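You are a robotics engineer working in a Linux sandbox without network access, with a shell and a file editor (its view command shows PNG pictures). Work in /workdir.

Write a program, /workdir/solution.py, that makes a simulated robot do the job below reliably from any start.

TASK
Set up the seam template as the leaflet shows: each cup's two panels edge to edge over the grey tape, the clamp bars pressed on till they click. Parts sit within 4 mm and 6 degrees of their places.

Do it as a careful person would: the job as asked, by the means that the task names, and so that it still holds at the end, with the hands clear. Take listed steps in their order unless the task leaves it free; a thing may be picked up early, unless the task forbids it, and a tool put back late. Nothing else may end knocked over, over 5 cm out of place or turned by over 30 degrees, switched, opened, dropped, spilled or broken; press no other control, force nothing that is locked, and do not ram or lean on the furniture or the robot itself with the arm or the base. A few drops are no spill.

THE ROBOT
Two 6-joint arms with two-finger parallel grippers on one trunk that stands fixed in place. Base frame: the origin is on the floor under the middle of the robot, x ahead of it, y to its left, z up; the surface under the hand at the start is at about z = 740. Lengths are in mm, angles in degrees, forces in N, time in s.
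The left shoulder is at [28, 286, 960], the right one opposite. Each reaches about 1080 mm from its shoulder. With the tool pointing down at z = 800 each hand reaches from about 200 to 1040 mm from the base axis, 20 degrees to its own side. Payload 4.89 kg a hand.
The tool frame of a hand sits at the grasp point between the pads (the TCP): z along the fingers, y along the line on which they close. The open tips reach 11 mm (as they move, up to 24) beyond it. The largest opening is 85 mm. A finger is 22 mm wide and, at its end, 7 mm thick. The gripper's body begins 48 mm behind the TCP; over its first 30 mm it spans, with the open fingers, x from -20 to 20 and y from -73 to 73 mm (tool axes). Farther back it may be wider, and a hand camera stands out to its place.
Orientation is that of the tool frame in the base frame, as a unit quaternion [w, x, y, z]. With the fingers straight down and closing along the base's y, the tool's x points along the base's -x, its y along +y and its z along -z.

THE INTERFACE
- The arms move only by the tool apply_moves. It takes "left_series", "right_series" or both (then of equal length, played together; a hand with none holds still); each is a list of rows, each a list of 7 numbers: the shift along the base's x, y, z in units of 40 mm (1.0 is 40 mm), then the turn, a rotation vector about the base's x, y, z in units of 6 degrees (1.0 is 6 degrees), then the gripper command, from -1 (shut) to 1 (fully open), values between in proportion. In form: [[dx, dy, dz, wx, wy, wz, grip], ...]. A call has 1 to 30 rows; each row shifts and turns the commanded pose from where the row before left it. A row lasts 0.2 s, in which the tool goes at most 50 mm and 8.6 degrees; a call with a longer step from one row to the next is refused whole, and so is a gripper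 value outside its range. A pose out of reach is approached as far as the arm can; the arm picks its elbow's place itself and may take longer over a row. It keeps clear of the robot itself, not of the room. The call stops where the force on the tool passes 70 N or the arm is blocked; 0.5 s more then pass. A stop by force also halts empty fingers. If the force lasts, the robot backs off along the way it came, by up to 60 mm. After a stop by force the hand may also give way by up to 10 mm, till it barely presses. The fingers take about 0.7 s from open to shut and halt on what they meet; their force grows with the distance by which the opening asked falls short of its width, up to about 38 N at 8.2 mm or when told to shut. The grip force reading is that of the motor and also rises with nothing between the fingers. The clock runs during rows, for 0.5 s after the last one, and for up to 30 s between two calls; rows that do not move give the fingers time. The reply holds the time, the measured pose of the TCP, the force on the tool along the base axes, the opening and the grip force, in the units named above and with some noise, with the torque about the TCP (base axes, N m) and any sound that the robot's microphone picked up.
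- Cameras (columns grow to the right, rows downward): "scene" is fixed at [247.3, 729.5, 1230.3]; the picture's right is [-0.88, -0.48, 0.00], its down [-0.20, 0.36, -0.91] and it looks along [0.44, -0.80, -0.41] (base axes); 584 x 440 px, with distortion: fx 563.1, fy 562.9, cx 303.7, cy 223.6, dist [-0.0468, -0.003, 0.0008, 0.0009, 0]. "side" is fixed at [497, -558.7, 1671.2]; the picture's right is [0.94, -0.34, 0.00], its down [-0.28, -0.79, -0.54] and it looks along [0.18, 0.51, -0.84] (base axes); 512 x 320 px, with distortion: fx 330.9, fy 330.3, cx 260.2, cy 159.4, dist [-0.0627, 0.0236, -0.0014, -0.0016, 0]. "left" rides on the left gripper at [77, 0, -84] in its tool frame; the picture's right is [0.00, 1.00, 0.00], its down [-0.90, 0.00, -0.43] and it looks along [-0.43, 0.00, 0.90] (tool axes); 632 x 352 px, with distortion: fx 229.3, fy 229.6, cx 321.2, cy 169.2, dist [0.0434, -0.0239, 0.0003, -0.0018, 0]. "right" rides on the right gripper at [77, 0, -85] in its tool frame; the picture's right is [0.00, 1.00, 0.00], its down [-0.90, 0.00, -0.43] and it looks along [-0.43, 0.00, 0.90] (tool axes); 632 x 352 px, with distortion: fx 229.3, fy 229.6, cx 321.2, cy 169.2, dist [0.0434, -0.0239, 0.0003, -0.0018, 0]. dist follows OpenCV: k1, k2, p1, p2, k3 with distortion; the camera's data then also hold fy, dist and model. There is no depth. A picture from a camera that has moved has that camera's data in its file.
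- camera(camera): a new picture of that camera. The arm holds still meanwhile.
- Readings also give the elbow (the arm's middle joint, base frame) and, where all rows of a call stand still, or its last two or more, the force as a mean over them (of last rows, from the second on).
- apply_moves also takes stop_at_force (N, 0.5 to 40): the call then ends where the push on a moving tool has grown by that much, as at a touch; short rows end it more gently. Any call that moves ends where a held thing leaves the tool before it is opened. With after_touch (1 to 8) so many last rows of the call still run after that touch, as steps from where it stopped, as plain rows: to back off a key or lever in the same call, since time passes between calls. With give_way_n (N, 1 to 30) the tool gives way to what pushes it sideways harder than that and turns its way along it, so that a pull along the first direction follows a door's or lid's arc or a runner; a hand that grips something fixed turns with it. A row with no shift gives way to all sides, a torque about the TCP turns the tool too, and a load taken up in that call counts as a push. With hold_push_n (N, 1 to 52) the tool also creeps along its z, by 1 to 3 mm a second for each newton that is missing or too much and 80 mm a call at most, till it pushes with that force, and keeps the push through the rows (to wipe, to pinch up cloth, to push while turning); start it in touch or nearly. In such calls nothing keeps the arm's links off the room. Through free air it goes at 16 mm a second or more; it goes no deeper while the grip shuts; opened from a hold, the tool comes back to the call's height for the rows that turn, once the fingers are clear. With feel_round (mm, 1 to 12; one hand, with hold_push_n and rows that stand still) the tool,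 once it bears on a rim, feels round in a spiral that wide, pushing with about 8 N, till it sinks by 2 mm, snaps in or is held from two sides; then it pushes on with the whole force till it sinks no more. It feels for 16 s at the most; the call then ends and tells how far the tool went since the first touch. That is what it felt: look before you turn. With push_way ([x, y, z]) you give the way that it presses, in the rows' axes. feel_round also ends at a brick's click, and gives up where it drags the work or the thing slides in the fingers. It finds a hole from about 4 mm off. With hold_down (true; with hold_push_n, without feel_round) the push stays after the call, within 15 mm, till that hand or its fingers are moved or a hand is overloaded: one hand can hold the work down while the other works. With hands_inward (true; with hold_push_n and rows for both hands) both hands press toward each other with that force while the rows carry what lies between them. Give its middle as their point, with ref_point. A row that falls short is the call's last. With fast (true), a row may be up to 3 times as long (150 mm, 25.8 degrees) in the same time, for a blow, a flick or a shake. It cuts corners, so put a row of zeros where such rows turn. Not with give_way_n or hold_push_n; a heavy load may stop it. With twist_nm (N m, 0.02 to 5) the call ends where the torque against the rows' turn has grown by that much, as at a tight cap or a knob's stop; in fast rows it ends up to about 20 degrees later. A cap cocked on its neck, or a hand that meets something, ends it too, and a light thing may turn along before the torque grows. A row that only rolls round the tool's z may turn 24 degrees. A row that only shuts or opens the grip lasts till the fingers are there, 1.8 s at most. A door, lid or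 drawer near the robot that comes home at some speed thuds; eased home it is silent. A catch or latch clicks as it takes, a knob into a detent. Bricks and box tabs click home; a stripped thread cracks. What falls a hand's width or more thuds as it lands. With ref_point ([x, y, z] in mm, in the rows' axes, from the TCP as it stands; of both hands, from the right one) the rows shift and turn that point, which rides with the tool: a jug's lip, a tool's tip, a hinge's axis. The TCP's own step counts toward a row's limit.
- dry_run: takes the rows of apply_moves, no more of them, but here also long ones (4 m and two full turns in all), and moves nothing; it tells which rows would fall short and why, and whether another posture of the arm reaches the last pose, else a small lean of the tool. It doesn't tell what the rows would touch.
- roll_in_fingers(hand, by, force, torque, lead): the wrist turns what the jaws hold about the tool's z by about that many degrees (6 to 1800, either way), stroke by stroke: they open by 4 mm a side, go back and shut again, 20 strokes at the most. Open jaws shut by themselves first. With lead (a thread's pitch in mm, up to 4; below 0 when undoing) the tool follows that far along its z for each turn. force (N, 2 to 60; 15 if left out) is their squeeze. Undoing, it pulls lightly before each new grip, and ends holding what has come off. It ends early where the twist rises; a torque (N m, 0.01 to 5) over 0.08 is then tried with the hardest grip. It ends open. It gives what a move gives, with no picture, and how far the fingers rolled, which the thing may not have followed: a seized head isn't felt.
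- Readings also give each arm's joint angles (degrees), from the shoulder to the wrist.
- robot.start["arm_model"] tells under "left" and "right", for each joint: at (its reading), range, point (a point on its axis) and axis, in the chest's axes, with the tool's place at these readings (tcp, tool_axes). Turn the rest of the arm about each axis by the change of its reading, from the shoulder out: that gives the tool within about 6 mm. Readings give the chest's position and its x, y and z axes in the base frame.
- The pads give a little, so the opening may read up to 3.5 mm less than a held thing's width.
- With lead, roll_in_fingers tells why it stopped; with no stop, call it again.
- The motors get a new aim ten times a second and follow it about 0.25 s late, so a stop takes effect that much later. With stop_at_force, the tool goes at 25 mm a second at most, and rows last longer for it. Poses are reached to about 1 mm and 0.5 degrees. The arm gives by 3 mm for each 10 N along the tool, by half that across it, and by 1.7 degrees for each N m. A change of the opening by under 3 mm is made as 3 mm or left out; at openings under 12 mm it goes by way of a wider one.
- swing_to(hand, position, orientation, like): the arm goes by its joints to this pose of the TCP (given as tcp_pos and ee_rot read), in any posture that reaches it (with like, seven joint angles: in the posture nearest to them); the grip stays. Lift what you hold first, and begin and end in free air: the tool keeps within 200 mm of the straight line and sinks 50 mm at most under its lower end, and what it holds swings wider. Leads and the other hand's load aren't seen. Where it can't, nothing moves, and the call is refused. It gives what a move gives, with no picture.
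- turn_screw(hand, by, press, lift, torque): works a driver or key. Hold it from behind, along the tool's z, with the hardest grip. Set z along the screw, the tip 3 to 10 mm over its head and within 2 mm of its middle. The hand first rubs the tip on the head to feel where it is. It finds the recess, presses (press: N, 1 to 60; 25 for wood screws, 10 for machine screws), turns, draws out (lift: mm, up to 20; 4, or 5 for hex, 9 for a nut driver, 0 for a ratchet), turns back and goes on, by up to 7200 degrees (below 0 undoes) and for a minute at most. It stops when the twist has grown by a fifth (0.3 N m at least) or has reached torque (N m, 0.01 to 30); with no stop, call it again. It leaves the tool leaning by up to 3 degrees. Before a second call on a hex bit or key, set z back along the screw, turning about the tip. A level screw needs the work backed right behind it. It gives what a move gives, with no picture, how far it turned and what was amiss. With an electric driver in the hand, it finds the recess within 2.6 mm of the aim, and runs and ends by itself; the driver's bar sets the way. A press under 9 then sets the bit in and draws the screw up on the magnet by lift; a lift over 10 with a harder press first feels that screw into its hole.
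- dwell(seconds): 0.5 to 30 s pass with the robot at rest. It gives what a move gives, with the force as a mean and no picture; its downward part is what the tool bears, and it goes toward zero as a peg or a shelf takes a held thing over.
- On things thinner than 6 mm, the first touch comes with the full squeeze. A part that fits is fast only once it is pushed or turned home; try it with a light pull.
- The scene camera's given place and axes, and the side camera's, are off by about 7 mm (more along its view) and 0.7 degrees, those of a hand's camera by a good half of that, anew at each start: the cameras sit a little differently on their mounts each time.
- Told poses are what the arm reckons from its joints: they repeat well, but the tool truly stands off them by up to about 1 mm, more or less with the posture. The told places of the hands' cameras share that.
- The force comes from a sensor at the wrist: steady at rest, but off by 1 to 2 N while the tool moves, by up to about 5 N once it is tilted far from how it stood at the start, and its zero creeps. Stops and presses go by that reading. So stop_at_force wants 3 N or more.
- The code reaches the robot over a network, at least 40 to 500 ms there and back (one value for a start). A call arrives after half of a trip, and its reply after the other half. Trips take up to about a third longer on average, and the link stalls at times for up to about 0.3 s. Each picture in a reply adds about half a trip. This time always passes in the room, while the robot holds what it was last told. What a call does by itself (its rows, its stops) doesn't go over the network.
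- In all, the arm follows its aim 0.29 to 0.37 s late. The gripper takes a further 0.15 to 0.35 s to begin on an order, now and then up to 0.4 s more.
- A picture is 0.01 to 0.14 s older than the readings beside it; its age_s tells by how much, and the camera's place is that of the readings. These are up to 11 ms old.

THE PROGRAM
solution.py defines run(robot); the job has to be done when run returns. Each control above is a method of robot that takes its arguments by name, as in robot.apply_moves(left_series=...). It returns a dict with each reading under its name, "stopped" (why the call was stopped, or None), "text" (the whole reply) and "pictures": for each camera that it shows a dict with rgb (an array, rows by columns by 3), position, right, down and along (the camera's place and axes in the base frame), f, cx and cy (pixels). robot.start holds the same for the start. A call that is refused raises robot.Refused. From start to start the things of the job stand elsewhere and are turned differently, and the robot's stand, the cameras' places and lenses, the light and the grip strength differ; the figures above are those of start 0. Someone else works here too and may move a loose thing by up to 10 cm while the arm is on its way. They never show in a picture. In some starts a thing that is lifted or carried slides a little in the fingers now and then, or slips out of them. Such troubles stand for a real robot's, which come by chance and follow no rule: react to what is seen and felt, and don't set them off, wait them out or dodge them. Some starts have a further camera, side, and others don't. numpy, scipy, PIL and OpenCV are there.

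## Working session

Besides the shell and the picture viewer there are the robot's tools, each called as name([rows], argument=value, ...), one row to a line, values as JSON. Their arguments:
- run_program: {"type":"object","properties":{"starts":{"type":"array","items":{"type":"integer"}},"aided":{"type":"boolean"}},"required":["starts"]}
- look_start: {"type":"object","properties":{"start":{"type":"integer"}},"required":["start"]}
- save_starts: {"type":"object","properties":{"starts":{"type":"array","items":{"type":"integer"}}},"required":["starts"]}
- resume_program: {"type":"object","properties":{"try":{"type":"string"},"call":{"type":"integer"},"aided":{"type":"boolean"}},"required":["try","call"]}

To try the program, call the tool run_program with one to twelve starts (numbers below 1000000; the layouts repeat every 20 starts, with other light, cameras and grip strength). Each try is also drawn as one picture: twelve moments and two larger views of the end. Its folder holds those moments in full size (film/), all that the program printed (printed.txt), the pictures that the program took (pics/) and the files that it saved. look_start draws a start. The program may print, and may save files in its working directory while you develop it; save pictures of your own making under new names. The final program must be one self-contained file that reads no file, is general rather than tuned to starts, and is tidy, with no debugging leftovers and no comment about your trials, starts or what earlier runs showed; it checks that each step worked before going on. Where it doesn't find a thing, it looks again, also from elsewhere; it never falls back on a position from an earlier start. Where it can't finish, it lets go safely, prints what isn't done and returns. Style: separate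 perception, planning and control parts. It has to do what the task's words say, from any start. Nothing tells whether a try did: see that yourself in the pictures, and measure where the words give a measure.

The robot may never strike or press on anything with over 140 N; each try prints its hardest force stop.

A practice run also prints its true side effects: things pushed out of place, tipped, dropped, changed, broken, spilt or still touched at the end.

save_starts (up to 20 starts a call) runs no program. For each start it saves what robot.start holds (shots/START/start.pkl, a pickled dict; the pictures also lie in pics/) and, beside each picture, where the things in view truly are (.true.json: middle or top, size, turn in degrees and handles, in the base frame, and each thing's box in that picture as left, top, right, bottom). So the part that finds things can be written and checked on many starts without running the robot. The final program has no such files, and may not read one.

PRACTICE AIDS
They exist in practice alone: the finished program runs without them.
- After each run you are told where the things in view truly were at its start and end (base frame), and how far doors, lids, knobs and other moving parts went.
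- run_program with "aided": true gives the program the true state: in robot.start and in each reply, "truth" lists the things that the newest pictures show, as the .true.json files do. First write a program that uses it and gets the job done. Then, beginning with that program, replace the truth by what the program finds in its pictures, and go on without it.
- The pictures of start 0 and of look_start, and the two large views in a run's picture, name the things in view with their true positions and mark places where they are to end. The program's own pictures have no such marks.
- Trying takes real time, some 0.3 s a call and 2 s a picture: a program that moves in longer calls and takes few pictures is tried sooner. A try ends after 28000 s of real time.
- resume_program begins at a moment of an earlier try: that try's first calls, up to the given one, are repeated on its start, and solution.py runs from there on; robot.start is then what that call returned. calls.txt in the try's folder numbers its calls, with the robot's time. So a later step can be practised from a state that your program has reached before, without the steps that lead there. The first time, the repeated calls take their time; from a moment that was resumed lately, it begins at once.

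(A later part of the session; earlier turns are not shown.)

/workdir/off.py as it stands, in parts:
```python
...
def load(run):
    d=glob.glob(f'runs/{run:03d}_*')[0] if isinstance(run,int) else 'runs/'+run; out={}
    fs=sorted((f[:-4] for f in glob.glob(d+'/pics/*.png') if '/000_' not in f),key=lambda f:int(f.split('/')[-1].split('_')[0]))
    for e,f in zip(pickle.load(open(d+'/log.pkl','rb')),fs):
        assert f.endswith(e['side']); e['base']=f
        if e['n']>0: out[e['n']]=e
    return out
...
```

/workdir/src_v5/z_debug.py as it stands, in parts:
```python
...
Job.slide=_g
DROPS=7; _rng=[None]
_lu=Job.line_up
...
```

run_program(starts=[1010,1011,1012,1013,1014,1015,1016,1017,1018,1019])

```text
start 1010: the program ran to its end; ended at 601 s after 302 calls; force stops 0; side effects: none; picture: runs/025_start1010/film.png
truly, at the start (base frame, mm): wide cup panel middle [795.0, 275.0, 758.0], turned -90.0 degrees; slim cup panel middle [795.0, -365.0, 758.0], turned -90.0 degrees; wide cup panel middle [795.0, 375.0, 758.0], turned -90.0 degrees; slim cup panel middle [640.0, -315.0, 758.0], turned -90.0 degrees; wide cup panel middle [640.0, 325.0, 758.0], turned -90.0 degrees; slim cup panel middle [795.0, -265.0, 758.0], turned -90.0 degrees; clamp bar middle [662.0, 110.0, 757.0], turned 0.0 degrees; clamp bar middle [662.0, -100.0, 757.0], turned 0.0 degrees; clamp bar middle [620.0, 110.0, 757.0], turned 0.0 degrees; clamp bar middle [620.0, -100.0, 757.0], turned 0.0 degrees; clamp bar middle [578.0, 110.0, 757.0], turned 0.0 degrees; clamp bar middle [578.0, -100.0, 757.0], turned 0.0 degrees; seam template board middle [720.0, 5.0, 748.0], turned -90.0 degrees; seam template middle [785.0, 5.0, 759.0], turned -90.0 degrees
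truly, at the end (base frame, mm): wide cup panel middle [784.0, 162.0, 758.0], turned -90.0 degrees; slim cup panel middle [786.0, 115.0, 758.0], turned -90.0 degrees; wide cup panel middle [786.0, 34.0, 758.0], turned -90.0 degrees; slim cup panel middle [786.0, -14.0, 758.0], turned -90.0 degrees; wide cup panel middle [785.0, -97.0, 758.0], turned -90.0 degrees; slim cup panel middle [786.0, -145.0, 758.0], turned -90.0 degrees; clamp bar middle [785.0, -147.0, 771.0], turned 90.0 degrees; clamp bar middle [785.0, -103.0, 771.0], turned 90.0 degrees; clamp bar middle [785.0, 113.0, 771.0], turned 90.0 degrees; clamp bar middle [785.0, -17.0, 771.0], turned 90.0 degrees; clamp bar middle [785.0, 157.0, 771.0], turned 90.0 degrees; clamp bar middle [785.0, 27.0, 771.0], turned 90.0 degrees
Trying again: the black slim panel met something over its place.
The template is set up.

start 1011: the program ran to its end; ended at 668 s after 297 calls; force stops 0; side effects: none; picture: runs/025_start1011/film.png
truly, at the start (base frame, mm): wide cup panel middle [795.0, 375.0, 758.0], turned -90.0 degrees; slim cup panel middle [795.0, -265.0, 758.0], turned -90.0 degrees; wide cup panel middle [795.0, 475.0, 758.0], turned -90.0 degrees; slim cup panel middle [640.0, -215.0, 758.0], turned -90.0 degrees; wide cup panel middle [640.0, 425.0, 758.0], turned -90.0 degrees; slim cup panel middle [795.0, -165.0, 758.0], turned -90.0 degrees; clamp bar middle [662.0, 210.0, 757.0], turned 0.0 degrees; clamp bar middle [662.0, 0.0, 757.0], turned 0.0 degrees; clamp bar middle [630.0, 299.0, 757.0], turned -2.0 degrees; clamp bar middle [620.0, 0.0, 757.0], turned 0.0 degrees; clamp bar middle [573.0, 241.0, 757.0], turned 173.0 degrees; clamp bar middle [586.0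, 0.0, 757.0], turned -4.0 degrees; seam template board middle [720.0, 105.0, 748.0], turned -90.0 degrees; seam template middle [785.0, 105.0, 759.0], turned -90.0 degrees
truly, at the end (base frame, mm): wide cup panel middle [785.0, 261.0, 758.0], turned -90.0 degrees; slim cup panel middle [785.0, 214.0, 758.0], turned -90.0 degrees; wide cup panel middle [786.0, 132.0, 758.0], turned -90.0 degrees; slim cup panel middle [785.0, 84.0, 758.0], turned -90.0 degrees; wide cup panel middle [784.0, 4.0, 758.0], turned -90.0 degrees; slim cup panel middle [785.0, -44.0, 758.0], turned -90.0 degrees; clamp bar middle [785.0, 127.0, 771.0], turned 90.0 degrees; clamp bar middle [785.0, -47.0, 771.0], turned 90.0 degrees; clamp bar middle [785.0, 213.0, 771.0], turned -90.0 degrees; clamp bar middle [785.0, -3.0, 771.0], turned 90.0 degrees; clamp bar middle [785.0, 257.0, 771.0], turned 90.0 degrees; clamp bar middle [785.0, 83.0, 771.0], turned -90.0 degrees; seam template board middle [720.0, 105.0, 748.0], turned -90.0 degrees
Trying again: the fingers did not close on the clamp bar.
The template is set up.

start 1012: the program ran to its end; ended at 561 s after 279 calls; force stops 0; side effects: none; picture: runs/025_start1012/film.png
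truly, at the start (base frame, mm): wide cup panel middle [695.0, 275.0, 758.0], turned -90.0 degrees; slim cup panel middle [695.0, -365.0, 758.0], turned -90.0 degrees; wide cup panel middle [695.0, 375.0, 758.0], turned -90.0 degrees; slim cup panel middle [540.0, -315.0, 758.0], turned -90.0 degrees; wide cup panel middle [540.0, 325.0, 758.0], turned -90.0 degrees; slim cup panel middle [695.0, -265.0, 758.0], turned -90.0 degrees; clamp bar middle [506.0, 265.0, 757.0], turned 93.0 degrees; clamp bar middle [562.0, -100.0, 757.0], turned 0.0 degrees; clamp bar middle [544.0, 144.0, 757.0], turned -162.0 degrees; clamp bar middle [520.0, -100.0, 757.0], turned 0.0 degrees; clamp bar middle [478.0, 110.0, 757.0], turned 0.0 degrees; clamp bar middle [478.0, -100.0, 757.0], turned 0.0 degrees; seam template board middle [620.0, 5.0, 748.0], turned -90.0 degrees; seam template middle [685.0, 5.0, 759.0], turned -90.0 degrees; seam template leaflet middle [947.0, -21.0, 873.0], turned -85.0 degrees
truly, at the end (base frame, mm): wide cup panel middle [682.0, 162.0, 758.0], turned -89.0 degrees; slim cup panel middle [684.0, 115.0, 758.0], turned -89.0 degrees; wide cup panel middle [684.0, 33.0, 758.0], turned -90.0 degrees; slim cup panel middle [683.0, -15.0, 758.0], turned -90.0 degrees; wide cup panel middle [685.0, -98.0, 758.0], turned -89.0 degrees; slim cup panel middle [685.0, -145.0, 758.0], turned -89.0 degrees; clamp bar middle [683.0, 157.0, 771.0], turned 90.0 degrees; clamp bar middle [685.0, -147.0, 771.0], turned -89.0 degrees; clamp bar middle [684.0, 27.0, 771.0], turned -90.0 degrees; clamp bar middle [684.0, -103.0, 771.0], turned 90.0 degrees; clamp bar middle [683.0, 113.0, 771.0], turned 90.0 degrees; clamp bar middle [684.0, -17.0, 771.0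], turned 91.0 degrees
The template is set up.

start 1013: the program ran to its end; ended at 618 s after 275 calls; force stops 0; side effects: none; picture: runs/025_start1013/film.png
truly, at the start (base frame, mm): wide cup panel middle [795.0, 275.0, 758.0], turned -90.0 degrees; slim cup panel middle [795.0, -365.0, 758.0], turned -90.0 degrees; wide cup panel middle [795.0, 375.0, 758.0], turned -90.0 degrees; slim cup panel middle [640.0, -315.0, 758.0], turned -90.0 degrees; wide cup panel middle [640.0, 325.0, 758.0], turned -90.0 degrees; slim cup panel middle [795.0, -265.0, 758.0], turned -90.0 degrees; clamp bar middle [662.0, 110.0, 757.0], turned 0.0 degrees; clamp bar middle [662.0, -100.0, 757.0], turned 0.0 degrees; clamp bar middle [620.0, 110.0, 757.0], turned 0.0 degrees; clamp bar middle [620.0, -100.0, 757.0], turned 0.0 degrees; clamp bar middle [578.0, 110.0, 757.0], turned 0.0 degrees; clamp bar middle [578.0, -100.0, 757.0], turned 0.0 degrees; seam template board middle [720.0, 5.0, 748.0], turned -90.0 degrees; seam template middle [785.0, 5.0, 759.0], turned -90.0 degrees
truly, at the end (base frame, mm): wide cup panel middle [784.0, 163.0, 758.0], turned -90.0 degrees; slim cup panel middle [785.0, 115.0, 758.0], turned -90.0 degrees; wide cup panel middle [786.0, 33.0, 758.0], turned -90.0 degrees; slim cup panel middle [785.0, -14.0, 758.0], turned -90.0 degrees; wide cup panel middle [786.0, -97.0, 758.0], turned -90.0 degrees; slim cup panel middle [786.0, -145.0, 758.0], turned -90.0 degrees; clamp bar middle [785.0, -147.0, 771.0], turned 90.0 degrees; clamp bar middle [785.0, -103.0, 771.0], turned -90.0 degrees; clamp bar middle [785.0, 113.0, 771.0], turned 90.0 degrees; clamp bar middle [785.0, -17.0, 771.0], turned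 -90.0 degrees; clamp bar middle [785.0, 157.0, 771.0], turned -90.0 degrees; clamp bar middle [785.0, 27.0, 771.0], turned 90.0 degrees
The template is set up.

start 1014: the program ran to its end; ended at 620 s after 310 calls; force stops 0; side effects: none; picture: runs/025_start1014/film.png
truly, at the start (base frame, mm): wide cup panel middle [795.0, 375.0, 758.0], turned -90.0 degrees; slim cup panel middle [795.0, -265.0, 758.0], turned -90.0 degrees; wide cup panel middle [795.0, 475.0, 758.0], turned -90.0 degrees; slim cup panel middle [640.0, -215.0, 758.0], turned -90.0 degrees; wide cup panel middle [640.0, 425.0, 758.0], turned -90.0 degrees; slim cup panel middle [795.0, -165.0, 758.0], turned -90.0 degrees; clamp bar middle [662.0, 210.0, 757.0], turned 0.0 degrees; clamp bar middle [662.0, 0.0, 757.0], turned 0.0 degrees; clamp bar middle [620.0, 210.0, 757.0], turned 0.0 degrees; clamp bar middle [620.0, 0.0, 757.0], turned 0.0 degrees; clamp bar middle [566.0, 284.0, 757.0], turned 173.0 degrees; clamp bar middle [545.0, -47.0, 754.0], turned 12.0 degrees; seam template board middle [720.0, 105.0, 748.0], turned -90.0 degrees; seam template middle [785.0, 105.0, 759.0], turned -90.0 degrees
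truly, at the end (base frame, mm): wide cup panel middle [784.0, 262.0, 758.0], turned -90.0 degrees; slim cup panel middle [786.0, 214.0, 758.0], turned -90.0 degrees; wide cup panel middle [786.0, 132.0, 758.0], turned -90.0 degrees; slim cup panel middle [784.0, 84.0, 758.0], turned -90.0 degrees; wide cup panel middle [786.0, 3.0, 758.0], turned -90.0 degrees; slim cup panel middle [785.0, -45.0, 758.0], turned -90.0 degrees; clamp bar middle [785.0, 127.0, 771.0], turned 90.0 degrees; clamp bar middle [785.0, -47.0, 771.0], turned -90.0 degrees; clamp bar middle [785.0, 213.0, 771.0], turned 90.0 degrees; clamp bar middle [785.0, -3.0, 771.0], turned 90.0 degrees; clamp bar middle [785.0, 257.0, 771.0], turned 90.0 degrees; clamp bar middle [785.0, 83.0, 771.0], turned 90.0 degrees; seam template board middle [720.0, 105.0, 748.0], turned -90.0 degrees
Trying again: the fingers did not close on the clamp bar.
The template is set up.

start 1015: the program ran to its end; ended at 610 s after 270 calls; force stops 0; side effects: none; picture: runs/025_start1015/film.png
truly, at the start (base frame, mm): wide cup panel middle [795.0, 275.0, 758.0], turned -90.0 degrees; slim cup panel middle [795.0, -365.0, 758.0], turned -90.0 degrees; wide cup panel middle [795.0, 375.0, 758.0], turned -90.0 degrees; slim cup panel middle [640.0, -315.0, 758.0], turned -90.0 degrees; wide cup panel middle [640.0, 325.0, 758.0], turned -90.0 degrees; slim cup panel middle [795.0, -265.0, 758.0], turned -90.0 degrees; clamp bar middle [662.0, 110.0, 757.0], turned 0.0 degrees; clamp bar middle [662.0, -100.0, 757.0], turned 0.0 degrees; clamp bar middle [620.0, 110.0, 757.0], turned 0.0 degrees; clamp bar middle [620.0, -100.0, 757.0], turned 0.0 degrees; clamp bar middle [578.0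, 110.0, 757.0], turned 0.0 degrees; clamp bar middle [578.0, -100.0, 757.0], turned 0.0 degrees; seam template board middle [720.0, 5.0, 748.0], turned -90.0 degrees; seam template middle [785.0, 5.0, 759.0], turned -90.0 degrees
truly, at the end (base frame, mm): wide cup panel middle [784.0, 162.0, 758.0], turned -90.0 degrees; slim cup panel middle [786.0, 114.0, 758.0], turned -90.0 degrees; wide cup panel middle [785.0, 32.0, 758.0], turned -90.0 degrees; slim cup panel middle [786.0, -16.0, 758.0], turned -90.0 degrees; wide cup panel middle [786.0, -99.0, 758.0], turned -90.0 degrees; slim cup panel middle [786.0, -147.0, 758.0], turned -90.0 degrees; clamp bar middle [785.0, -147.0, 771.0], turned 90.0 degrees; clamp bar middle [785.0, -103.0, 771.0], turned 90.0 degrees; clamp bar middle [785.0, 113.0, 771.0], turned 90.0 degrees; clamp bar middle [785.0, -17.0, 771.0], turned 90.0 degrees; clamp bar middle [785.0, 157.0, 771.0], turned 90.0 degrees; clamp bar middle [785.0, 27.0, 771.0], turned 90.0 degrees
The template is set up.

start 1016: the program ran to its end; ended at 657 s after 337 calls; force stops 0; side effects: none; picture: runs/025_start1016/film.png
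truly, at the start (base frame, mm): wide cup panel middle [795.0, 275.0, 758.0], turned -90.0 degrees; slim cup panel middle [795.0, -365.0, 758.0], turned -90.0 degrees; wide cup panel middle [795.0, 375.0, 758.0], turned -90.0 degrees; slim cup panel middle [640.0, -315.0, 758.0], turned -90.0 degrees; wide cup panel middle [640.0, 325.0, 758.0], turned -90.0 degrees; slim cup panel middle [795.0, -265.0, 758.0], turned -90.0 degrees; clamp bar middle [662.0, 110.0, 757.0], turned 0.0 degrees; clamp bar middle [662.0, -100.0, 757.0], turned 0.0 degrees; clamp bar middle [623.0, 133.0, 757.0], turned -179.0 degrees; clamp bar middle [620.0, -100.0, 757.0], turned 0.0 degrees; clamp bar middle [578.0, 110.0, 757.0], turned 0.0 degrees; clamp bar middle [578.0, -100.0, 757.0], turned 0.0 degrees; seam template board middle [720.0, 5.0, 748.0], turned -90.0 degrees; seam template middle [785.0, 5.0, 759.0], turned -90.0 degrees
truly, at the end (base frame, mm): wide cup panel middle [785.0, 163.0, 758.0], turned -90.0 degrees; slim cup panel middle [786.0, 115.0, 758.0], turned -90.0 degrees; wide cup panel middle [785.0, 33.0, 758.0], turned -90.0 degrees; slim cup panel middle [784.0, -15.0, 758.0], turned -90.0 degrees; wide cup panel middle [785.0, -96.0, 758.0], turned -89.0 degrees; slim cup panel middle [785.0, -144.0, 758.0], turned -90.0 degrees; clamp bar middle [785.0, -147.0, 771.0], turned 90.0 degrees; clamp bar middle [785.0, -103.0, 771.0], turned -90.0 degrees; clamp bar middle [785.0, 113.0, 771.0], turned -90.0 degrees; clamp bar middle [785.0, -17.0, 771.0], turned 90.0 degrees; clamp bar middle [785.0, 157.0, 771.0], turned 90.0 degrees; clamp bar middle [785.0, 27.0, 771.0], turned 90.0 degrees
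The template is set up.

start 1017: the program ran to its end; ended at 551 s after 274 calls; force stops 0; side effects: none; picture: runs/025_start1017/film.png
truly, at the start (base frame, mm): wide cup panel middle [745.0, 225.0, 758.0], turned -90.0 degrees; slim cup panel middle [745.0, -415.0, 758.0], turned -90.0 degrees; wide cup panel middle [745.0, 325.0, 758.0], turned -90.0 degrees; slim cup panel middle [590.0, -365.0, 758.0], turned -90.0 degrees; wide cup panel middle [590.0, 275.0, 758.0], turned -90.0 degrees; slim cup panel middle [745.0, -315.0, 758.0], turned -90.0 degrees; clamp bar middle [612.0, 60.0, 757.0], turned 0.0 degrees; clamp bar middle [612.0, -150.0, 757.0], turned 0.0 degrees; clamp bar middle [570.0, 60.0, 757.0], turned 0.0 degrees; clamp bar middle [570.0, -150.0, 757.0], turned 0.0 degrees; clamp bar middle [528.0, 60.0, 757.0], turned 0.0 degrees; clamp bar middle [498.0, -227.0, 755.0], turned 168.0 degrees; seam template board middle [670.0, -45.0, 748.0], turned -90.0 degrees; seam template middle [735.0, -45.0, 759.0], turned -90.0 degrees
truly, at the end (base frame, mm): wide cup panel middle [735.0, 112.0, 758.0], turned -90.0 degrees; slim cup panel middle [735.0, 65.0, 758.0], turned -90.0 degrees; wide cup panel middle [736.0, -18.0, 758.0], turned -90.0 degrees; slim cup panel middle [735.0, -66.0, 758.0], turned -90.0 degrees; wide cup panel middle [735.0, -147.0, 758.0], turned -90.0 degrees; slim cup panel middle [735.0, -195.0, 758.0], turned -90.0 degrees; clamp bar middle [735.0, -197.0, 771.0], turned -90.0 degrees; clamp bar middle [735.0, -67.0, 771.0], turned 90.0 degrees; clamp bar middle [735.0, -153.0, 771.0], turned 90.0 degrees; clamp bar middle [735.0, -23.0, 771.0], turned 90.0 degrees; clamp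 bar middle [735.0, 107.0, 771.0], turned 90.0 degrees; clamp bar middle [735.0, 63.0, 771.0], turned 90.0 degrees
The template is set up.

start 1018: the program ran to its end; ended at 647 s after 277 calls; force stops 0; side effects: none; picture: runs/025_start1018/film.png
truly, at the start (base frame, mm): wide cup panel middle [795.0, 275.0, 758.0], turned -90.0 degrees; slim cup panel middle [795.0, -365.0, 758.0], turned -90.0 degrees; wide cup panel middle [795.0, 375.0, 758.0], turned -90.0 degrees; slim cup panel middle [640.0, -315.0, 758.0], turned -90.0 degrees; wide cup panel middle [640.0, 325.0, 758.0], turned -90.0 degrees; slim cup panel middle [795.0, -265.0, 758.0], turned -90.0 degrees; clamp bar middle [662.0, 110.0, 757.0], turned 0.0 degrees; clamp bar middle [656.0, -125.0, 757.0], turned -177.0 degrees; clamp bar middle [620.0, 110.0, 757.0], turned 0.0 degrees; clamp bar middle [620.0, -100.0, 757.0], turned 0.0 degrees; clamp bar middle [578.0, 110.0, 757.0], turned 0.0 degrees; clamp bar middle [569.0, -125.0, 757.0], turned -177.0 degrees; seam template board middle [720.0, 5.0, 748.0], turned -90.0 degrees; seam template middle [785.0, 5.0, 759.0], turned -90.0 degrees
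truly, at the end (base frame, mm): wide cup panel middle [785.0, 162.0, 758.0], turned -90.0 degrees; slim cup panel middle [785.0, 114.0, 758.0], turned -90.0 degrees; wide cup panel middle [786.0, 33.0, 758.0], turned -90.0 degrees; slim cup panel middle [785.0, -15.0, 758.0], turned -90.0 degrees; wide cup panel middle [786.0, -97.0, 758.0], turned -90.0 degrees; slim cup panel middle [786.0, -145.0, 758.0], turned -90.0 degrees; clamp bar middle [785.0, -147.0, 771.0], turned -90.0 degrees; clamp bar middle [785.0, -103.0, 771.0], turned -90.0 degrees; clamp bar middle [785.0, 113.0, 771.0], turned 90.0 degrees; clamp bar middle [785.0, -17.0, 771.0], turned 90.0 degrees; clamp bar middle [785.0, 157.0, 771.0], turned 90.0 degrees; clamp bar middle [785.0, 27.0, 771.0], turned -90.0 degrees
The template is set up.

start 1019: the program ran to its end; ended at 598 s after 271 calls; force stops 0; side effects: none; picture: runs/025_start1019/film.png
truly, at the start (base frame, mm): wide cup panel middle [795.0, 275.0, 758.0], turned -90.0 degrees; slim cup panel middle [795.0, -365.0, 758.0], turned -90.0 degrees; wide cup panel middle [795.0, 375.0, 758.0], turned -90.0 degrees; slim cup panel middle [640.0, -315.0, 758.0], turned -90.0 degrees; wide cup panel middle [640.0, 325.0, 758.0], turned -90.0 degrees; slim cup panel middle [795.0, -265.0, 758.0], turned -90.0 degrees; clamp bar middle [662.0, 110.0, 757.0], turned 0.0 degrees; clamp bar middle [662.0, -100.0, 757.0], turned 0.0 degrees; clamp bar middle [620.0, 110.0, 757.0], turned 0.0 degrees; clamp bar middle [620.0, -100.0, 757.0], turned 0.0 degrees; clamp bar middle [580.0, 129.0, 757.0], turned -3.0 degrees; clamp bar middle [578.0, -100.0, 757.0], turned 0.0 degrees; seam template board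 middle [720.0, 5.0, 748.0], turned -90.0 degrees; seam template middle [785.0, 5.0, 759.0], turned -90.0 degrees
truly, at the end (base frame, mm): wide cup panel middle [784.0, 163.0, 758.0], turned -90.0 degrees; slim cup panel middle [785.0, 115.0, 758.0], turned -90.0 degrees; wide cup panel middle [785.0, 33.0, 758.0], turned -90.0 degrees; slim cup panel middle [785.0, -15.0, 758.0], turned -90.0 degrees; wide cup panel middle [785.0, -97.0, 758.0], turned -90.0 degrees; slim cup panel middle [785.0, -145.0, 758.0], turned -90.0 degrees; clamp bar middle [785.0, -147.0, 771.0], turned 90.0 degrees; clamp bar middle [785.0, -103.0, 771.0], turned 90.0 degrees; clamp bar middle [785.0, 113.0, 771.0], turned 90.0 degrees; clamp bar middle [785.0, -17.0, 771.0], turned 90.0 degrees; clamp bar middle [785.0, 157.0, 771.0], turned -90.0 degrees; clamp bar middle [785.0, 27.0, 771.0], turned 90.0 degrees
The template is set up.
```

```bash
cd /workdir; head -c 1500 runs/025_start1012/calls.txt; echo; for s in 1010 1011 1012 1014 1016; do ls runs/025_start$s/pics/*.png | wc -l; done; ls runs/025_start1012/pics | head -30 | tr '\n' ' '; cat mont2.py
```

```text
1 3.2 s apply_moves
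2 5.3 s apply_moves
3 5.4 s camera
4 7.9 s apply_moves
5 8.0 s camera
6 11.6 s apply_moves
7 11.7 s camera
8 17.3 s apply_moves
9 17.4 s camera
10 21.1 s apply_moves
11 21.2 s camera
12 22.8 s apply_moves
13 26.5 s apply_moves
14 28.2 s apply_moves
15 49.1 s apply_moves
16 52.2 s apply_moves
17 54.9 s apply_moves
18 55.0 s camera
19 57.4 s apply_moves
20 57.5 s camera
21 61.2 s apply_moves
22 61.3 s camera
23 66.9 s apply_moves
24 67.0 s camera
25 70.6 s apply_moves
26 70.7 s camera
27 73.0 s apply_moves
28 75.0 s apply_moves
29 76.5 s apply_moves
30 87.0 s apply_moves
31 90.0 s apply_moves
32 92.5 s apply_moves
33 92.6 s camera
34 94.3 s apply_moves
35 96.6 s apply_moves
36 98.5 s apply_moves
37 100.8 s apply_moves
38 102.9 s apply_moves
39 105.2 s apply_moves
40 105.3 s camera
41 107.0 s apply_moves
42 108.8 s apply_moves
43 110.7 s apply_moves
44 112.4 s apply_moves
45 114.3 s apply_moves
46 115.8 s apply_moves
47 115.9 s camera
48 118.9 s apply_moves
49 121.8 s apply_moves
50 124.3 s apply_moves
51 124.4 s camera
52 126.1 s apply_moves
53 128.4 s apply_moves
54 130.3 s apply_moves
55 132.2 s apply_moves
56 134.3 s apply_moves
57 139.4 s apply_moves
58 139.5 s camera
59 141.2 s apply_moves
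60 143.1 s apply_moves
61 145.3 s apply_moves
62 147.4 s apply_moves
63 149.3 s apply_moves
64 150.8 s apply_moves
65 150.9 s camera
66 153.0 s apply_moves
67 154.8 s apply_moves
68 156.5 s apply_moves
69 160.1 s apply_moves
70 161.8 s apply_moves
71 163.6 s apply_mov
56
57
52
61
64
000_left.json 000_left.png 000_right.json 000_right.png 000_scene.json 000_scene.png 000_side.json 000_side.png 004_left.json 004_left.png 006_left.json 006_left.png 009_left.json 009_left.png 012_left.json 012_left.png 014_left.json 014_left.png 025_right.json 025_right.png 027_right.json 027_right.png 030_right.json 030_right.png 033_right.json 033_right.png 035_right.json 035_right.png 045_left.json 045_left.png import sys,pickle,glob,cv2,numpy as np
from off import load
L=load(sys.argv[1]); ims=[]
for n in map(int,sys.argv[2:]):
    im=cv2.imread(L[n]['base']+'.png'); cv2.putText(im,str(n),(5,20),0,0.7,(0,0,255),2); ims.append(im)
if len(ims)%2: ims.append(ims[0]*0)
cv2.imwrite('tmp/a.png',np.vstack([np.hstack(ims[i:i+2]) for i in range(0,len(ims),2)]))
```

```bash
cd /workdir && cp solution.py final_v1.py && sed -i 's/^DROPS=7;/DROPS=0;/' src/z_debug.py && ./build.sh && grep -n '^DROPS' solution.py
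```

```text
1890 core.py
1964:DROPS=0; _rng=[None]
```

run_program(starts=[1010,1011,1012,1014,1016], aided=true)

```text
start 1010: the program ran to its end; ended at 575 s after 287 calls; force stops 0; side effects: none; picture: runs/026_start1010/film.png
truly, at the start (base frame, mm): wide cup panel middle [795.0, 275.0, 758.0], turned -90.0 degrees; slim cup panel middle [795.0, -365.0, 758.0], turned -90.0 degrees; wide cup panel middle [795.0, 375.0, 758.0], turned -90.0 degrees; slim cup panel middle [640.0, -315.0, 758.0], turned -90.0 degrees; wide cup panel middle [640.0, 325.0, 758.0], turned -90.0 degrees; slim cup panel middle [795.0, -265.0, 758.0], turned -90.0 degrees; clamp bar middle [662.0, 110.0, 757.0], turned 0.0 degrees; clamp bar middle [662.0, -100.0, 757.0], turned 0.0 degrees; clamp bar middle [620.0, 110.0, 757.0], turned 0.0 degrees; clamp bar middle [620.0, -100.0, 757.0], turned 0.0 degrees; clamp bar middle [578.0, 110.0, 757.0], turned 0.0 degrees; clamp bar middle [578.0, -100.0, 757.0], turned 0.0 degrees; seam template board middle [720.0, 5.0, 748.0], turned -90.0 degrees; seam template middle [785.0, 5.0, 759.0], turned -90.0 degrees
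truly, at the end (base frame, mm): wide cup panel middle [784.0, 162.0, 758.0], turned -90.0 degrees; slim cup panel middle [786.0, 114.0, 758.0], turned -90.0 degrees; wide cup panel middle [785.0, 34.0, 758.0], turned -90.0 degrees; slim cup panel middle [786.0, -14.0, 758.0], turned -90.0 degrees; wide cup panel middle [786.0, -97.0, 758.0], turned -90.0 degrees; slim cup panel middle [785.0, -145.0, 758.0], turned -90.0 degrees; clamp bar middle [785.0, -147.0, 771.0], turned 90.0 degrees; clamp bar middle [785.0, -103.0, 771.0], turned 90.0 degrees; clamp bar middle [785.0, 113.0, 771.0], turned 90.0 degrees; clamp bar middle [785.0, -17.0, 771.0], turned 90.0 degrees; clamp bar middle [785.0, 157.0, 771.0], turned 90.0 degrees; clamp bar middle [785.0, 27.0, 771.0], turned 90.0 degrees
1 The template is set up.
drops 0
calls 287 pictures 51 robot s 574.7 real s 392 cpu 49

start 1011: the program ran to its end; ended at 681 s after 299 calls; force stops 0; side effects: none; picture: runs/026_start1011/film.png
truly, at the start (base frame, mm): wide cup panel middle [795.0, 375.0, 758.0], turned -90.0 degrees; slim cup panel middle [795.0, -265.0, 758.0], turned -90.0 degrees; wide cup panel middle [795.0, 475.0, 758.0], turned -90.0 degrees; slim cup panel middle [640.0, -215.0, 758.0], turned -90.0 degrees; wide cup panel middle [640.0, 425.0, 758.0], turned -90.0 degrees; slim cup panel middle [795.0, -165.0, 758.0], turned -90.0 degrees; clamp bar middle [662.0, 210.0, 757.0], turned 0.0 degrees; clamp bar middle [662.0, 0.0, 757.0], turned 0.0 degrees; clamp bar middle [630.0, 299.0, 757.0], turned -2.0 degrees; clamp bar middle [620.0, 0.0, 757.0], turned 0.0 degrees; clamp bar middle [573.0, 241.0, 757.0], turned 173.0 degrees; clamp bar middle [586.0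, 0.0, 757.0], turned -4.0 degrees; seam template board middle [720.0, 105.0, 748.0], turned -90.0 degrees; seam template middle [785.0, 105.0, 759.0], turned -90.0 degrees
truly, at the end (base frame, mm): wide cup panel middle [785.0, 263.0, 758.0], turned -90.0 degrees; slim cup panel middle [785.0, 215.0, 758.0], turned -90.0 degrees; wide cup panel middle [786.0, 131.0, 758.0], turned -90.0 degrees; slim cup panel middle [786.0, 83.0, 758.0], turned -90.0 degrees; wide cup panel middle [786.0, 4.0, 758.0], turned -90.0 degrees; slim cup panel middle [785.0, -44.0, 758.0], turned -90.0 degrees; clamp bar middle [785.0, 127.0, 771.0], turned 90.0 degrees; clamp bar middle [785.0, -47.0, 771.0], turned 90.0 degrees; clamp bar middle [785.0, 213.0, 771.0], turned -90.0 degrees; clamp bar middle [785.0, -3.0, 771.0], turned 90.0 degrees; clamp bar middle [785.0, 257.0, 771.0], turned 90.0 degrees; clamp bar middle [785.0, 83.0, 771.0], turned -90.0 degrees; seam template board middle [720.0, 105.0, 748.0], turned -90.0 degrees
1 The template is set up.
drops 0
calls 299 pictures 52 robot s 680.9 real s 442 cpu 50

start 1012: the program ran to its end; ended at 612 s after 301 calls; force stops 0; side effects: none; picture: runs/026_start1012/film.png
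truly, at the start (base frame, mm): wide cup panel middle [695.0, 275.0, 758.0], turned -90.0 degrees; slim cup panel middle [695.0, -365.0, 758.0], turned -90.0 degrees; wide cup panel middle [695.0, 375.0, 758.0], turned -90.0 degrees; slim cup panel middle [540.0, -315.0, 758.0], turned -90.0 degrees; wide cup panel middle [540.0, 325.0, 758.0], turned -90.0 degrees; slim cup panel middle [695.0, -265.0, 758.0], turned -90.0 degrees; clamp bar middle [506.0, 265.0, 757.0], turned 93.0 degrees; clamp bar middle [562.0, -100.0, 757.0], turned 0.0 degrees; clamp bar middle [544.0, 144.0, 757.0], turned -162.0 degrees; clamp bar middle [520.0, -100.0, 757.0], turned 0.0 degrees; clamp bar middle [478.0, 110.0, 757.0], turned 0.0 degrees; clamp bar middle [478.0, -100.0, 757.0], turned 0.0 degrees; seam template board middle [620.0, 5.0, 748.0], turned -90.0 degrees; seam template middle [685.0, 5.0, 759.0], turned -90.0 degrees; seam template leaflet middle [947.0, -21.0, 873.0], turned -85.0 degrees
truly, at the end (base frame, mm): wide cup panel middle [684.0, 162.0, 758.0], turned -89.0 degrees; slim cup panel middle [685.0, 114.0, 758.0], turned -89.0 degrees; wide cup panel middle [686.0, 32.0, 758.0], turned -90.0 degrees; slim cup panel middle [686.0, -16.0, 758.0], turned -90.0 degrees; wide cup panel middle [685.0, -96.0, 758.0], turned -90.0 degrees; slim cup panel middle [685.0, -144.0, 758.0], turned -90.0 degrees; clamp bar middle [685.0, 157.0, 771.0], turned 90.0 degrees; clamp bar middle [685.0, -147.0, 771.0], turned 90.0 degrees; clamp bar middle [685.0, 27.0, 771.0], turned -90.0 degrees; clamp bar middle [685.0, -103.0, 771.0], turned 90.0 degrees; clamp bar middle [685.0, 113.0, 771.0], turned 90.0 degrees; clamp bar middle [685.0, -17.0, 771.0],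 turned 90.0 degrees
1 Trying again: the beige panels have moved.
1 The template is set up.
drops 0
calls 301 pictures 53 robot s 612.3 real s 416 cpu 52

start 1014: the program ran to its end; ended at 639 s after 313 calls; force stops 0; side effects: none; picture: runs/026_start1014/film.png
truly, at the start (base frame, mm): wide cup panel middle [795.0, 375.0, 758.0], turned -90.0 degrees; slim cup panel middle [795.0, -265.0, 758.0], turned -90.0 degrees; wide cup panel middle [795.0, 475.0, 758.0], turned -90.0 degrees; slim cup panel middle [640.0, -215.0, 758.0], turned -90.0 degrees; wide cup panel middle [640.0, 425.0, 758.0], turned -90.0 degrees; slim cup panel middle [795.0, -165.0, 758.0], turned -90.0 degrees; clamp bar middle [662.0, 210.0, 757.0], turned 0.0 degrees; clamp bar middle [662.0, 0.0, 757.0], turned 0.0 degrees; clamp bar middle [620.0, 210.0, 757.0], turned 0.0 degrees; clamp bar middle [620.0, 0.0, 757.0], turned 0.0 degrees; clamp bar middle [566.0, 284.0, 757.0], turned 173.0 degrees; clamp bar middle [545.0, -47.0, 754.0], turned 12.0 degrees; seam template board middle [720.0, 105.0, 748.0], turned -90.0 degrees; seam template middle [785.0, 105.0, 759.0], turned -90.0 degrees
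truly, at the end (base frame, mm): wide cup panel middle [785.0, 261.0, 758.0], turned -90.0 degrees; slim cup panel middle [786.0, 214.0, 758.0], turned -90.0 degrees; wide cup panel middle [786.0, 131.0, 758.0], turned -90.0 degrees; slim cup panel middle [785.0, 84.0, 758.0], turned -90.0 degrees; wide cup panel middle [786.0, 4.0, 758.0], turned -90.0 degrees; slim cup panel middle [785.0, -44.0, 758.0], turned -90.0 degrees; clamp bar middle [785.0, 127.0, 771.0], turned 90.0 degrees; clamp bar middle [785.0, -47.0, 771.0], turned 90.0 degrees; clamp bar middle [785.0, 213.0, 771.0], turned 90.0 degrees; clamp bar middle [785.0, -3.0, 771.0], turned 90.0 degrees; clamp bar middle [785.0, 257.0, 771.0], turned 90.0 degrees; clamp bar middle [785.0, 83.0, 771.0], turned 90.0 degrees; seam template board middle [720.0, 105.0, 748.0], turned -90.0 degrees
1 The template is set up.
drops 0
calls 313 pictures 55 robot s 639.0 real s 431 cpu 53

start 1016: the program ran to its end; ended at 652 s after 319 calls; force stops 0; side effects: none; picture: runs/026_start1016/film.png
truly, at the start (base frame, mm): wide cup panel middle [795.0, 275.0, 758.0], turned -90.0 degrees; slim cup panel middle [795.0, -365.0, 758.0], turned -90.0 degrees; wide cup panel middle [795.0, 375.0, 758.0], turned -90.0 degrees; slim cup panel middle [640.0, -315.0, 758.0], turned -90.0 degrees; wide cup panel middle [640.0, 325.0, 758.0], turned -90.0 degrees; slim cup panel middle [795.0, -265.0, 758.0], turned -90.0 degrees; clamp bar middle [662.0, 110.0, 757.0], turned 0.0 degrees; clamp bar middle [662.0, -100.0, 757.0], turned 0.0 degrees; clamp bar middle [623.0, 133.0, 757.0], turned -179.0 degrees; clamp bar middle [620.0, -100.0, 757.0], turned 0.0 degrees; clamp bar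 middle [578.0, 110.0, 757.0], turned 0.0 degrees; clamp bar middle [578.0, -100.0, 757.0], turned 0.0 degrees; seam template board middle [720.0, 5.0, 748.0], turned -90.0 degrees; seam template middle [785.0, 5.0, 759.0], turned -90.0 degrees
truly, at the end (base frame, mm): wide cup panel middle [785.0, 163.0, 758.0], turned -90.0 degrees; slim cup panel middle [786.0, 115.0, 758.0], turned -90.0 degrees; wide cup panel middle [787.0, 33.0, 758.0], turned -90.0 degrees; slim cup panel middle [785.0, -15.0, 758.0], turned -90.0 degrees; wide cup panel middle [786.0, -96.0, 758.0], turned -90.0 degrees; slim cup panel middle [785.0, -144.0, 758.0], turned -90.0 degrees; clamp bar middle [785.0, -147.0, 771.0], turned 90.0 degrees; clamp bar middle [785.0, -103.0, 771.0], turned 90.0 degrees; clamp bar middle [785.0, 113.0, 771.0], turned -90.0 degrees; clamp bar middle [785.0, -17.0, 771.0], turned 90.0 degrees; clamp bar middle [785.0, 157.0, 771.0], turned 90.0 degrees; clamp bar middle [785.0, 27.0, 771.0], turned 90.0 degrees
1 The template is set up.
drops 0
calls 319 pictures 54 robot s 651.7 real s 417 cpu 51
```

```bash
cd /workdir && cp final_v1.py solution.py && cat tr.sh; ./tr.sh 026_start1012 "have moved" 26 30 | cut -c1-190; echo ------; grep -E "^> |^Trying|DRAG" runs/026_start1016/trace.txt | cut -c1-60 | awk '{printf "%s; ", $0}' | cut -c1-2500
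```

```text
#!/bin/bash
# tr.sh run pattern before after
grep -v '^      \* .*err \[ *-\?[0-2]\.[0-9]* *-\?[0-2]\.[0-9]* .*yaw -\?0\.' runs/$1/trace.txt | grep -v '^    update' | grep -B$3 -A$4 -m${5:-9} -- "$2" | sed 's/clamp bar/bar/; s/ panel//; s/ F \[.*, \(-\?[0-9.]*\)\] gap/ Fz \1 gap/' | cut -c1-165
    held bar ('change [-0.5 -0.1  0.1] [ 0.2 -0.8  0.1]', 'err [-1.4 -0.7  0.5] yaw 0.2 tilt 1')
      * 1 black slim [682.5 136.5 756.0 | 0.1 t0.0] -> [683.5 134.7 756.0 | 0.0 t0.0] err [-1.5  0.2  0.5] yaw -1.0 tilt 0
  #193 403s l n4 g- [684.5, 112.6, 819.6] Fz -0.9 gap 12.0   
> thread (0, 0) [684.3 112.5 795.5 | -180.0 t179.2]
  #194 404s l n4 g6.0 [684.4, 112.5, 806.0] Fz -0.2 gap 12.0   
  #195 408s l n17 g6.0 [684.1, 112.6, 796.1] Fz 1.1 gap 12.0  TOUCH 
  #196 410s l n13 g22.0 [684.1, 113.0, 794.9] Fz 0.4 gap 12.0 snap TOUCH 
  #197 412s l n3 g- [684.0, 112.9, 794.9] Fz 0.0 gap 21.6   
> clamp beige [0.0 22.0 5.0 | 0.0 t0.0]
> fetch bar [0.0 22.0 5.0 | 0.0 t0.0]
> examine bar
  #198 414s l n5 g- [684.4, 113.1, 809.4] Fz 0.0 gap 21.6   
  #199 417s l n14 g- [543.7, 145.3, 826.0] Fz -0.4 gap 27.5   
  #200 picture left
    locate bar 1 [542.3 144.6 748.0 | 107.8 t0.0] on T [-140.9 138.9 -8.0 | 107.7 t0.0] sup 1.00/62 err [-1.7  0.6  0.5] yaw -0.2 tilt 0
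  #201 419s l n4 g- [541.8, 144.6, 815.8] Fz -0.2 gap 27.5   
  #202 421s l n8 g6.0 [542.6, 144.1, 784.8] Fz 0.6 gap 27.5   
  #203 423s l n5 g3.5 [542.7, 144.8, 780.6] Fz 0.2 gap 27.5   
  #204 425s l n3 g- [542.7, 144.8, 780.7] Fz 0.3 gap 12.0   
  #205 427s l n9 g6.0 [542.1, 144.6, 819.2] Fz -0.5 gap 12.0   
  #206 431s l n14 g- [683.0, 28.0, 819.2] Fz -0.8 gap 12.0   
  #207 picture left
    held bar ('change [-1.   0.1  0. ] [ 0.1 -0.8  0. ]', 'err [-1.5 -0.3 -0.3] yaw -0.1 tilt 0')
    locate beige slim 1 [683.0 7.9 761.0 | 0.1 t0.0] on T [-1.3 3.0 5.0 | -0.1 t0.0] sup 0.65/26 err [-3.   3.4  5.5] yaw 0.1 tilt 0
      * 3 beige slim [683.9 6.3 756.0 | -0.2 t0.0] -> [684.4 3.9 753.6 | -3.0 t2.5] err [-2.7 -0.6 -2.7] yaw -3.0 tilt 0
  #208 433s l n4 g- [683.5, 26.9, 818.7] Fz 0.1 gap 12.0   
Trying again: the beiges have moved.
> recover
  #209 434s l n2 g6.0 [683.6, 26.9, 819.9] Fz -0.3 gap 12.0   
  #210 438s l n14 g- [543.0, 145.1, 820.2] Fz -0.8 gap 12.0   
  #211 440s l n9 g6.0 [543.0, 144.5, 784.7] Fz 0.0 gap 12.0   
  #212 442s l n16 g3.5 [542.7, 144.6, 781.4] Fz -0.1 gap 12.0  TOUCH 
  #213 444s l n3 g- [542.7, 144.6, 781.5] Fz -0.3 gap 16.8   
  #214 446s l n6 g- [542.7, 144.9, 809.7] Fz -0.5 gap 16.8   
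  #215 447s l n5 g- [543.0, 144.2, 865.0] Fz -0.9 gap 85.1   
  #216 picture left
> inspect beige
  #217 451s l n14 g- [683.8, 5.4, 819.4] Fz 0.0 gap 85.1   
  #218 picture left
    locate beige wide 1 [684.3 3.1 756.0 | 0.4 t0.0] on T [0.0 -1.7 -0.0 | 0.3 t0.0] sup 0.94/48 err [-1.9 -1.4  0.5] yaw 0.4 tilt 0
    locate beige slim 1 [684.1 4.6 756.0 | -0.9 t0.0] on T [-0.1 -0.2 -0.0 | -1.1 t0.0] sup 1.00/52 err [-2.2  0.2  0.5] yaw -0.9 tilt 0
> inspect pink
  #219 454s l n6 g- [684.5, -124.9, 820.2] Fz -0.2 gap 85.1   
  #220 picture left
    locate pink wide 1 [684.5 -124.6 756.0 | 0.5 t0.0] on T [0.2 -129.9 -0.0 | 0.3 t0.0] sup 0.97/61 err [-0.8 -1.1  0.5] yaw 0.5 tilt 0
    locate pink slim 1 [683.6 -123.0 756.0 | 0.8 t0.0] on T [-0.7 -128.3 -0.0 | 0.6 t0.0] sup 0.93/54 err [-1.1  0.6  0.5] yaw 0.8 tilt 0
> clamp beige [0.0 22.0 5.0 | 0.0 t0.0]
> fetch bar [0.0 22.0 5.0 | 0.0 t0.0]
> examine bar
  #221 458s l n14 g- [542.5, 144.3, 827.1] Fz -0.2 gap 27.5   
  #222 picture left
    locate bar 1 [542.2 143.7 748.0 | 108.1 t0.0] on T [-141.1 138.5 -8.0 | 107.9 t0.0] sup 1.00/62 err [-1.8 -0.3  0.5] yaw 0.1 tilt 0
  #223 460s l n4 g- [542.7, 144.2, 815.7] Fz -0.6 gap 27.5   
  #224 462s l n8 g6.0 [541.9, 143.8, 785.0] Fz 0.0 gap 27.5   
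  #225 464s l n6 g3.5 [542.4, 143.9, 781.3] Fz 0.0 gap 27.5   
  #226 466s l n3 g- [542.4, 144.0, 781.5] Fz 0.4 gap 12.0   
  #227 468s l n9 g6.0 [542.2, 144.0, 820.5] Fz -0.8 gap 12.0   
------
> calibrate left; > calibrate right; > fetch black wide panel [0.0 128.0 0.0 | 0.0 t0.0]; > examine black wide panel; > set_down; > inspect black; > fetch black slim panel [-1.0 115.0 0.0 | 0.0 t0.0]; > examine black slim panel; > set_down; > inspect black; > fetch black slim panel [-1.0 115.0 0.0 | 0.0 t0.0]; > examine black slim panel; > set_down; > inspect black; > push_seam_shut black; > inspect black; > fetch beige wide panel [0.0 -2.0 0.0 | 0.0 t0.0]; > examine beige wide panel; > set_down; > inspect beige; > fetch beige slim panel [-1.0 -15.0 0.0 | 0.0 t0.0]; > examine beige slim panel; > set_down; > inspect beige; > push_seam_shut beige; > inspect beige; > fetch pink wide panel [0.0 -132.0 0.0 | 0.0 t0.0]; > examine pink wide panel; > set_down; > inspect pink; > fetch pink slim panel [-1.0 -145.0 0.0 | 0.0 t0.0]; > examine pink slim panel; > set_down; > inspect pink; > push_seam_shut pink; > inspect pink; > fetch pink slim panel [-1.0 -145.0 0.0 | 0.0 t0.0]; > clear_way pink slim panel [-1.0 -145.0 0.0 | 0.0 t0.0]; > slide pink slim panel [-3.0 -145.9 0.0 | 0.1 t0.0]; > examine pink slim panel;   DRAG drag pink slim panel [-3.0 -130.9 -0.0 | 0.1 t0.0] go; > examine pink slim panel; > set_down; > inspect pink; > push_seam_shut pink; > inspect pink; > clamp black [0.0 152.0 5.0 | 0.0 t0.0]; > fetch clamp bar [0.0 152.0 5.0 | 0.0 t0.0]; > examine clamp bar; > thread (0, 0) [785.4 156.7 795.0 | -180.0 t179.7]; > clamp black [0.0 108.0 5.0 | 0.0 t0.0]; > fetch clamp bar [0.0 108.0 5.0 | 0.0 t0.0]; > examine clamp bar; > thread (0, 0) [785.7 112.4 795.2 | -180.0 t180.0]; > clamp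 beige [0.0 22.0 5.0 | 0.0 t0.0]; > fetch clamp bar [0.0 22.0 5.0 | 0.0 t0.0]; > examine clamp bar; > thread (0, 0) [784.6 27.8 795.2 | -179.9 t179.6]; > clamp beige [0.0 -22.0 5.0 | 0.0 t0.0]; > fetch clamp bar [0.0 -22.0 5.0 | 0.0 t0.0]; > examine clamp bar; > thread (0, 0) [783.5 -16.0 794.3 | 179.9 t179.8]; > clamp pink [0.0 -108.0 5.0 | 0.0 t0.0]; > fetch clamp bar [0.0 -108.0 5.0 | 0.0 t0.0]; > examine clamp bar; > thread (0, 0) [784.0 -102.0 797.8 | -179.9 t179.5]; > clamp pink [0.0 -152.0 5.0 | 0.0 t0.0]; > fetch clamp bar [0.0 -152.0 5.0 | 0.0 t0.0]; > examine clamp bar; > thread (0, 0) [783.3 -146.1 795.4 | -179.9 t179.8]; > review; > inspect pink; > inspect beige; > inspect black; 
```

```bash
cd /workdir && cat > seq.py <<'EOF'
import sys,glob,json,numpy as np
d='runs/'+sys.argv[1]
fs=sorted((f[:-5] for f in glob.glob(d+'/pics/*.json') if '/000_' not in f and '.true' not in f),key=lambda f:int(f.split('/')[-1].split('_')[0]))
print('; '.join('%s %s'%(f.split('/')[-1][:5],np.round(json.load(open(f+'.json'))['position']).astype(int).tolist()) for f in fs[10:]).replace(', ',','))
EOF
for s in 1010 1011 1014; do echo $s; python seq.py 025_start$s; done
```

```text
1010
044_l [695,275,904]; 053_l [686,161,887]; 061_l [708,136,904]; 067_r [729,-366,908]; 076_r [716,96,889]; 079_r [719,73,894]; 091_r [728,-367,951]; 096_l [707,134,905]; 101_r [728,-326,904]; 103_r [730,-370,908]; 112_r [718,98,889]; 121_l [708,134,905]; 130_l [707,134,905]; 133_l [695,375,905]; 141_l [687,29,887]; 148_l [708,5,905]; 153_r [575,-316,908]; 161_r [718,-31,889]; 169_r [706,4,905]; 179_r [706,5,905]; 183_l [540,325,905]; 191_l [685,-100,886]; 200_r [708,-125,906]; 202_r [728,-267,908]; 210_r [718,-162,890]; 217_r [707,-124,905]; 227_r [707,-125,906]; 231_l [576,187,911]; 239_l [708,158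,899]; 250_l [620,185,911]; 257_l [708,114,905]; 267_r [578,-28,912]; 275_r [708,25,905]; 286_r [618,-27,912]; 293_r [708,-18,905]; 303_r [663,-28,912]; 310_r [707,-105,906]; 319_r [663,185,911]; 326_r [709,-150,904]; 338_r [708,-125,906]; 340_r [707,3,905]; 344_l [708,135,905]
1011
046_l [696,373,905]; 055_l [687,260,887]; 063_l [709,235,905]; 068_r [731,-263,908]; 077_r [766,211,890]; 087_l [765,210,908]; 096_l [720,200,889]; 104_l [708,234,905]; 113_l [709,233,905]; 115_l [695,474,905]; 124_l [688,130,887]; 132_l [708,105,904]; 136_r [576,-212,908]; 144_r [720,71,888]; 146_r [716,79,892]; 154_r [711,107,906]; 163_r [710,108,906]; 168_l [541,424,906]; 176_l [686,2,887]; 184_l [708,-25,905]; 188_r [732,-162,908]; 196_r [721,-59,890]; 203_r [710,-22,906]; 212_r [710,-22,905]; 217_l [564,164,911]; 224_l [709,257,901]; 233_l [628,222,911]; 241_l [709,212,906]; 252_l [663,285,911]; 260_l [662,286,950]; 262_l [709,104,905]; 265_l [710,-26,906]; 267_l [608,302,910]; 274_l [708,126,904]; 284_l [583,-80,911]; 292_l [707,82,905]; 301_r [622,74,911]; 309_r [710,0,905]; 319_r [664,74,912]; 326_r [709,-45,905]; 334_r [710,-24,906]; 337_r [710,106,906]; 341_l [709,234,905]
1014
044_l [696,374,905]; 053_l [686,260,886]; 061_l [707,235,905]; 066_r [732,-264,907]; 075_r [765,208,890]; 085_l [765,209,907]; 094_l [719,198,889]; 102_l [707,234,905]; 111_l [708,235,906]; 113_l [696,473,904]; 122_l [687,131,886]; 129_l [708,105,905]; 134_r [577,-214,908]; 142_r [720,71,889]; 150_r [710,105,906]; 160_r [710,105,906]; 165_l [541,424,905]; 173_l [687,0,888]; 181_l [708,-26,904]; 185_r [731,-164,907]; 193_r [720,-60,890]; 200_r [710,-23,906]; 209_r [710,-25,905]; 214_l [557,208,911]; 221_l [708,257,899]; 232_l [619,286,911]; 240_l [708,214,904]; 250_l [663,287,910]; 259_l [661,285,951]; 262_l [708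,104,904]; 264_l [708,58,934]; 267_l [708,-26,904]; 269_l [614,327,904]; 277_l [708,126,904]; 285_l [708,104,905]; 287_l [708,58,935]; 290_l [529,34,904]; 293_l [485,24,935]; 301_l [708,83,904]; 312_r [622,75,911]; 319_r [710,-2,904]; 328_r [710,-24,905]; 330_r [664,-76,912]; 338_r [711,-45,904]; 346_r [710,-25,905]; 348_r [710,106,906]; 352_l [709,235,905]
```

```bash
cd /workdir && cat > m3.py <<'EOF'
import sys,glob,cv2,numpy as np
ims=[]
for a in sys.argv[1:]:
    run,n=a.split(':'); im=cv2.imread(glob.glob(f'runs/{run}/pics/{int(n):03d}_*.png')[0]); cv2.putText(im,a[-9:],(5,20),0,0.6,(0,0,255),2); ims.append(im)
if len(ims)%2: ims.append(ims[0]*0)
cv2.imwrite('tmp/a.png',np.vstack([np.hstack(ims[i:i+2]) for i in range(0,len(ims),2)]))
EOF
python m3.py 025_start1011:252 025_start1011:260 025_start1014:250 025_start1014:259 025_start1010:76 025_start1010:79 025_start1010:91 025_start1010:96
```

```text
(no output)
```

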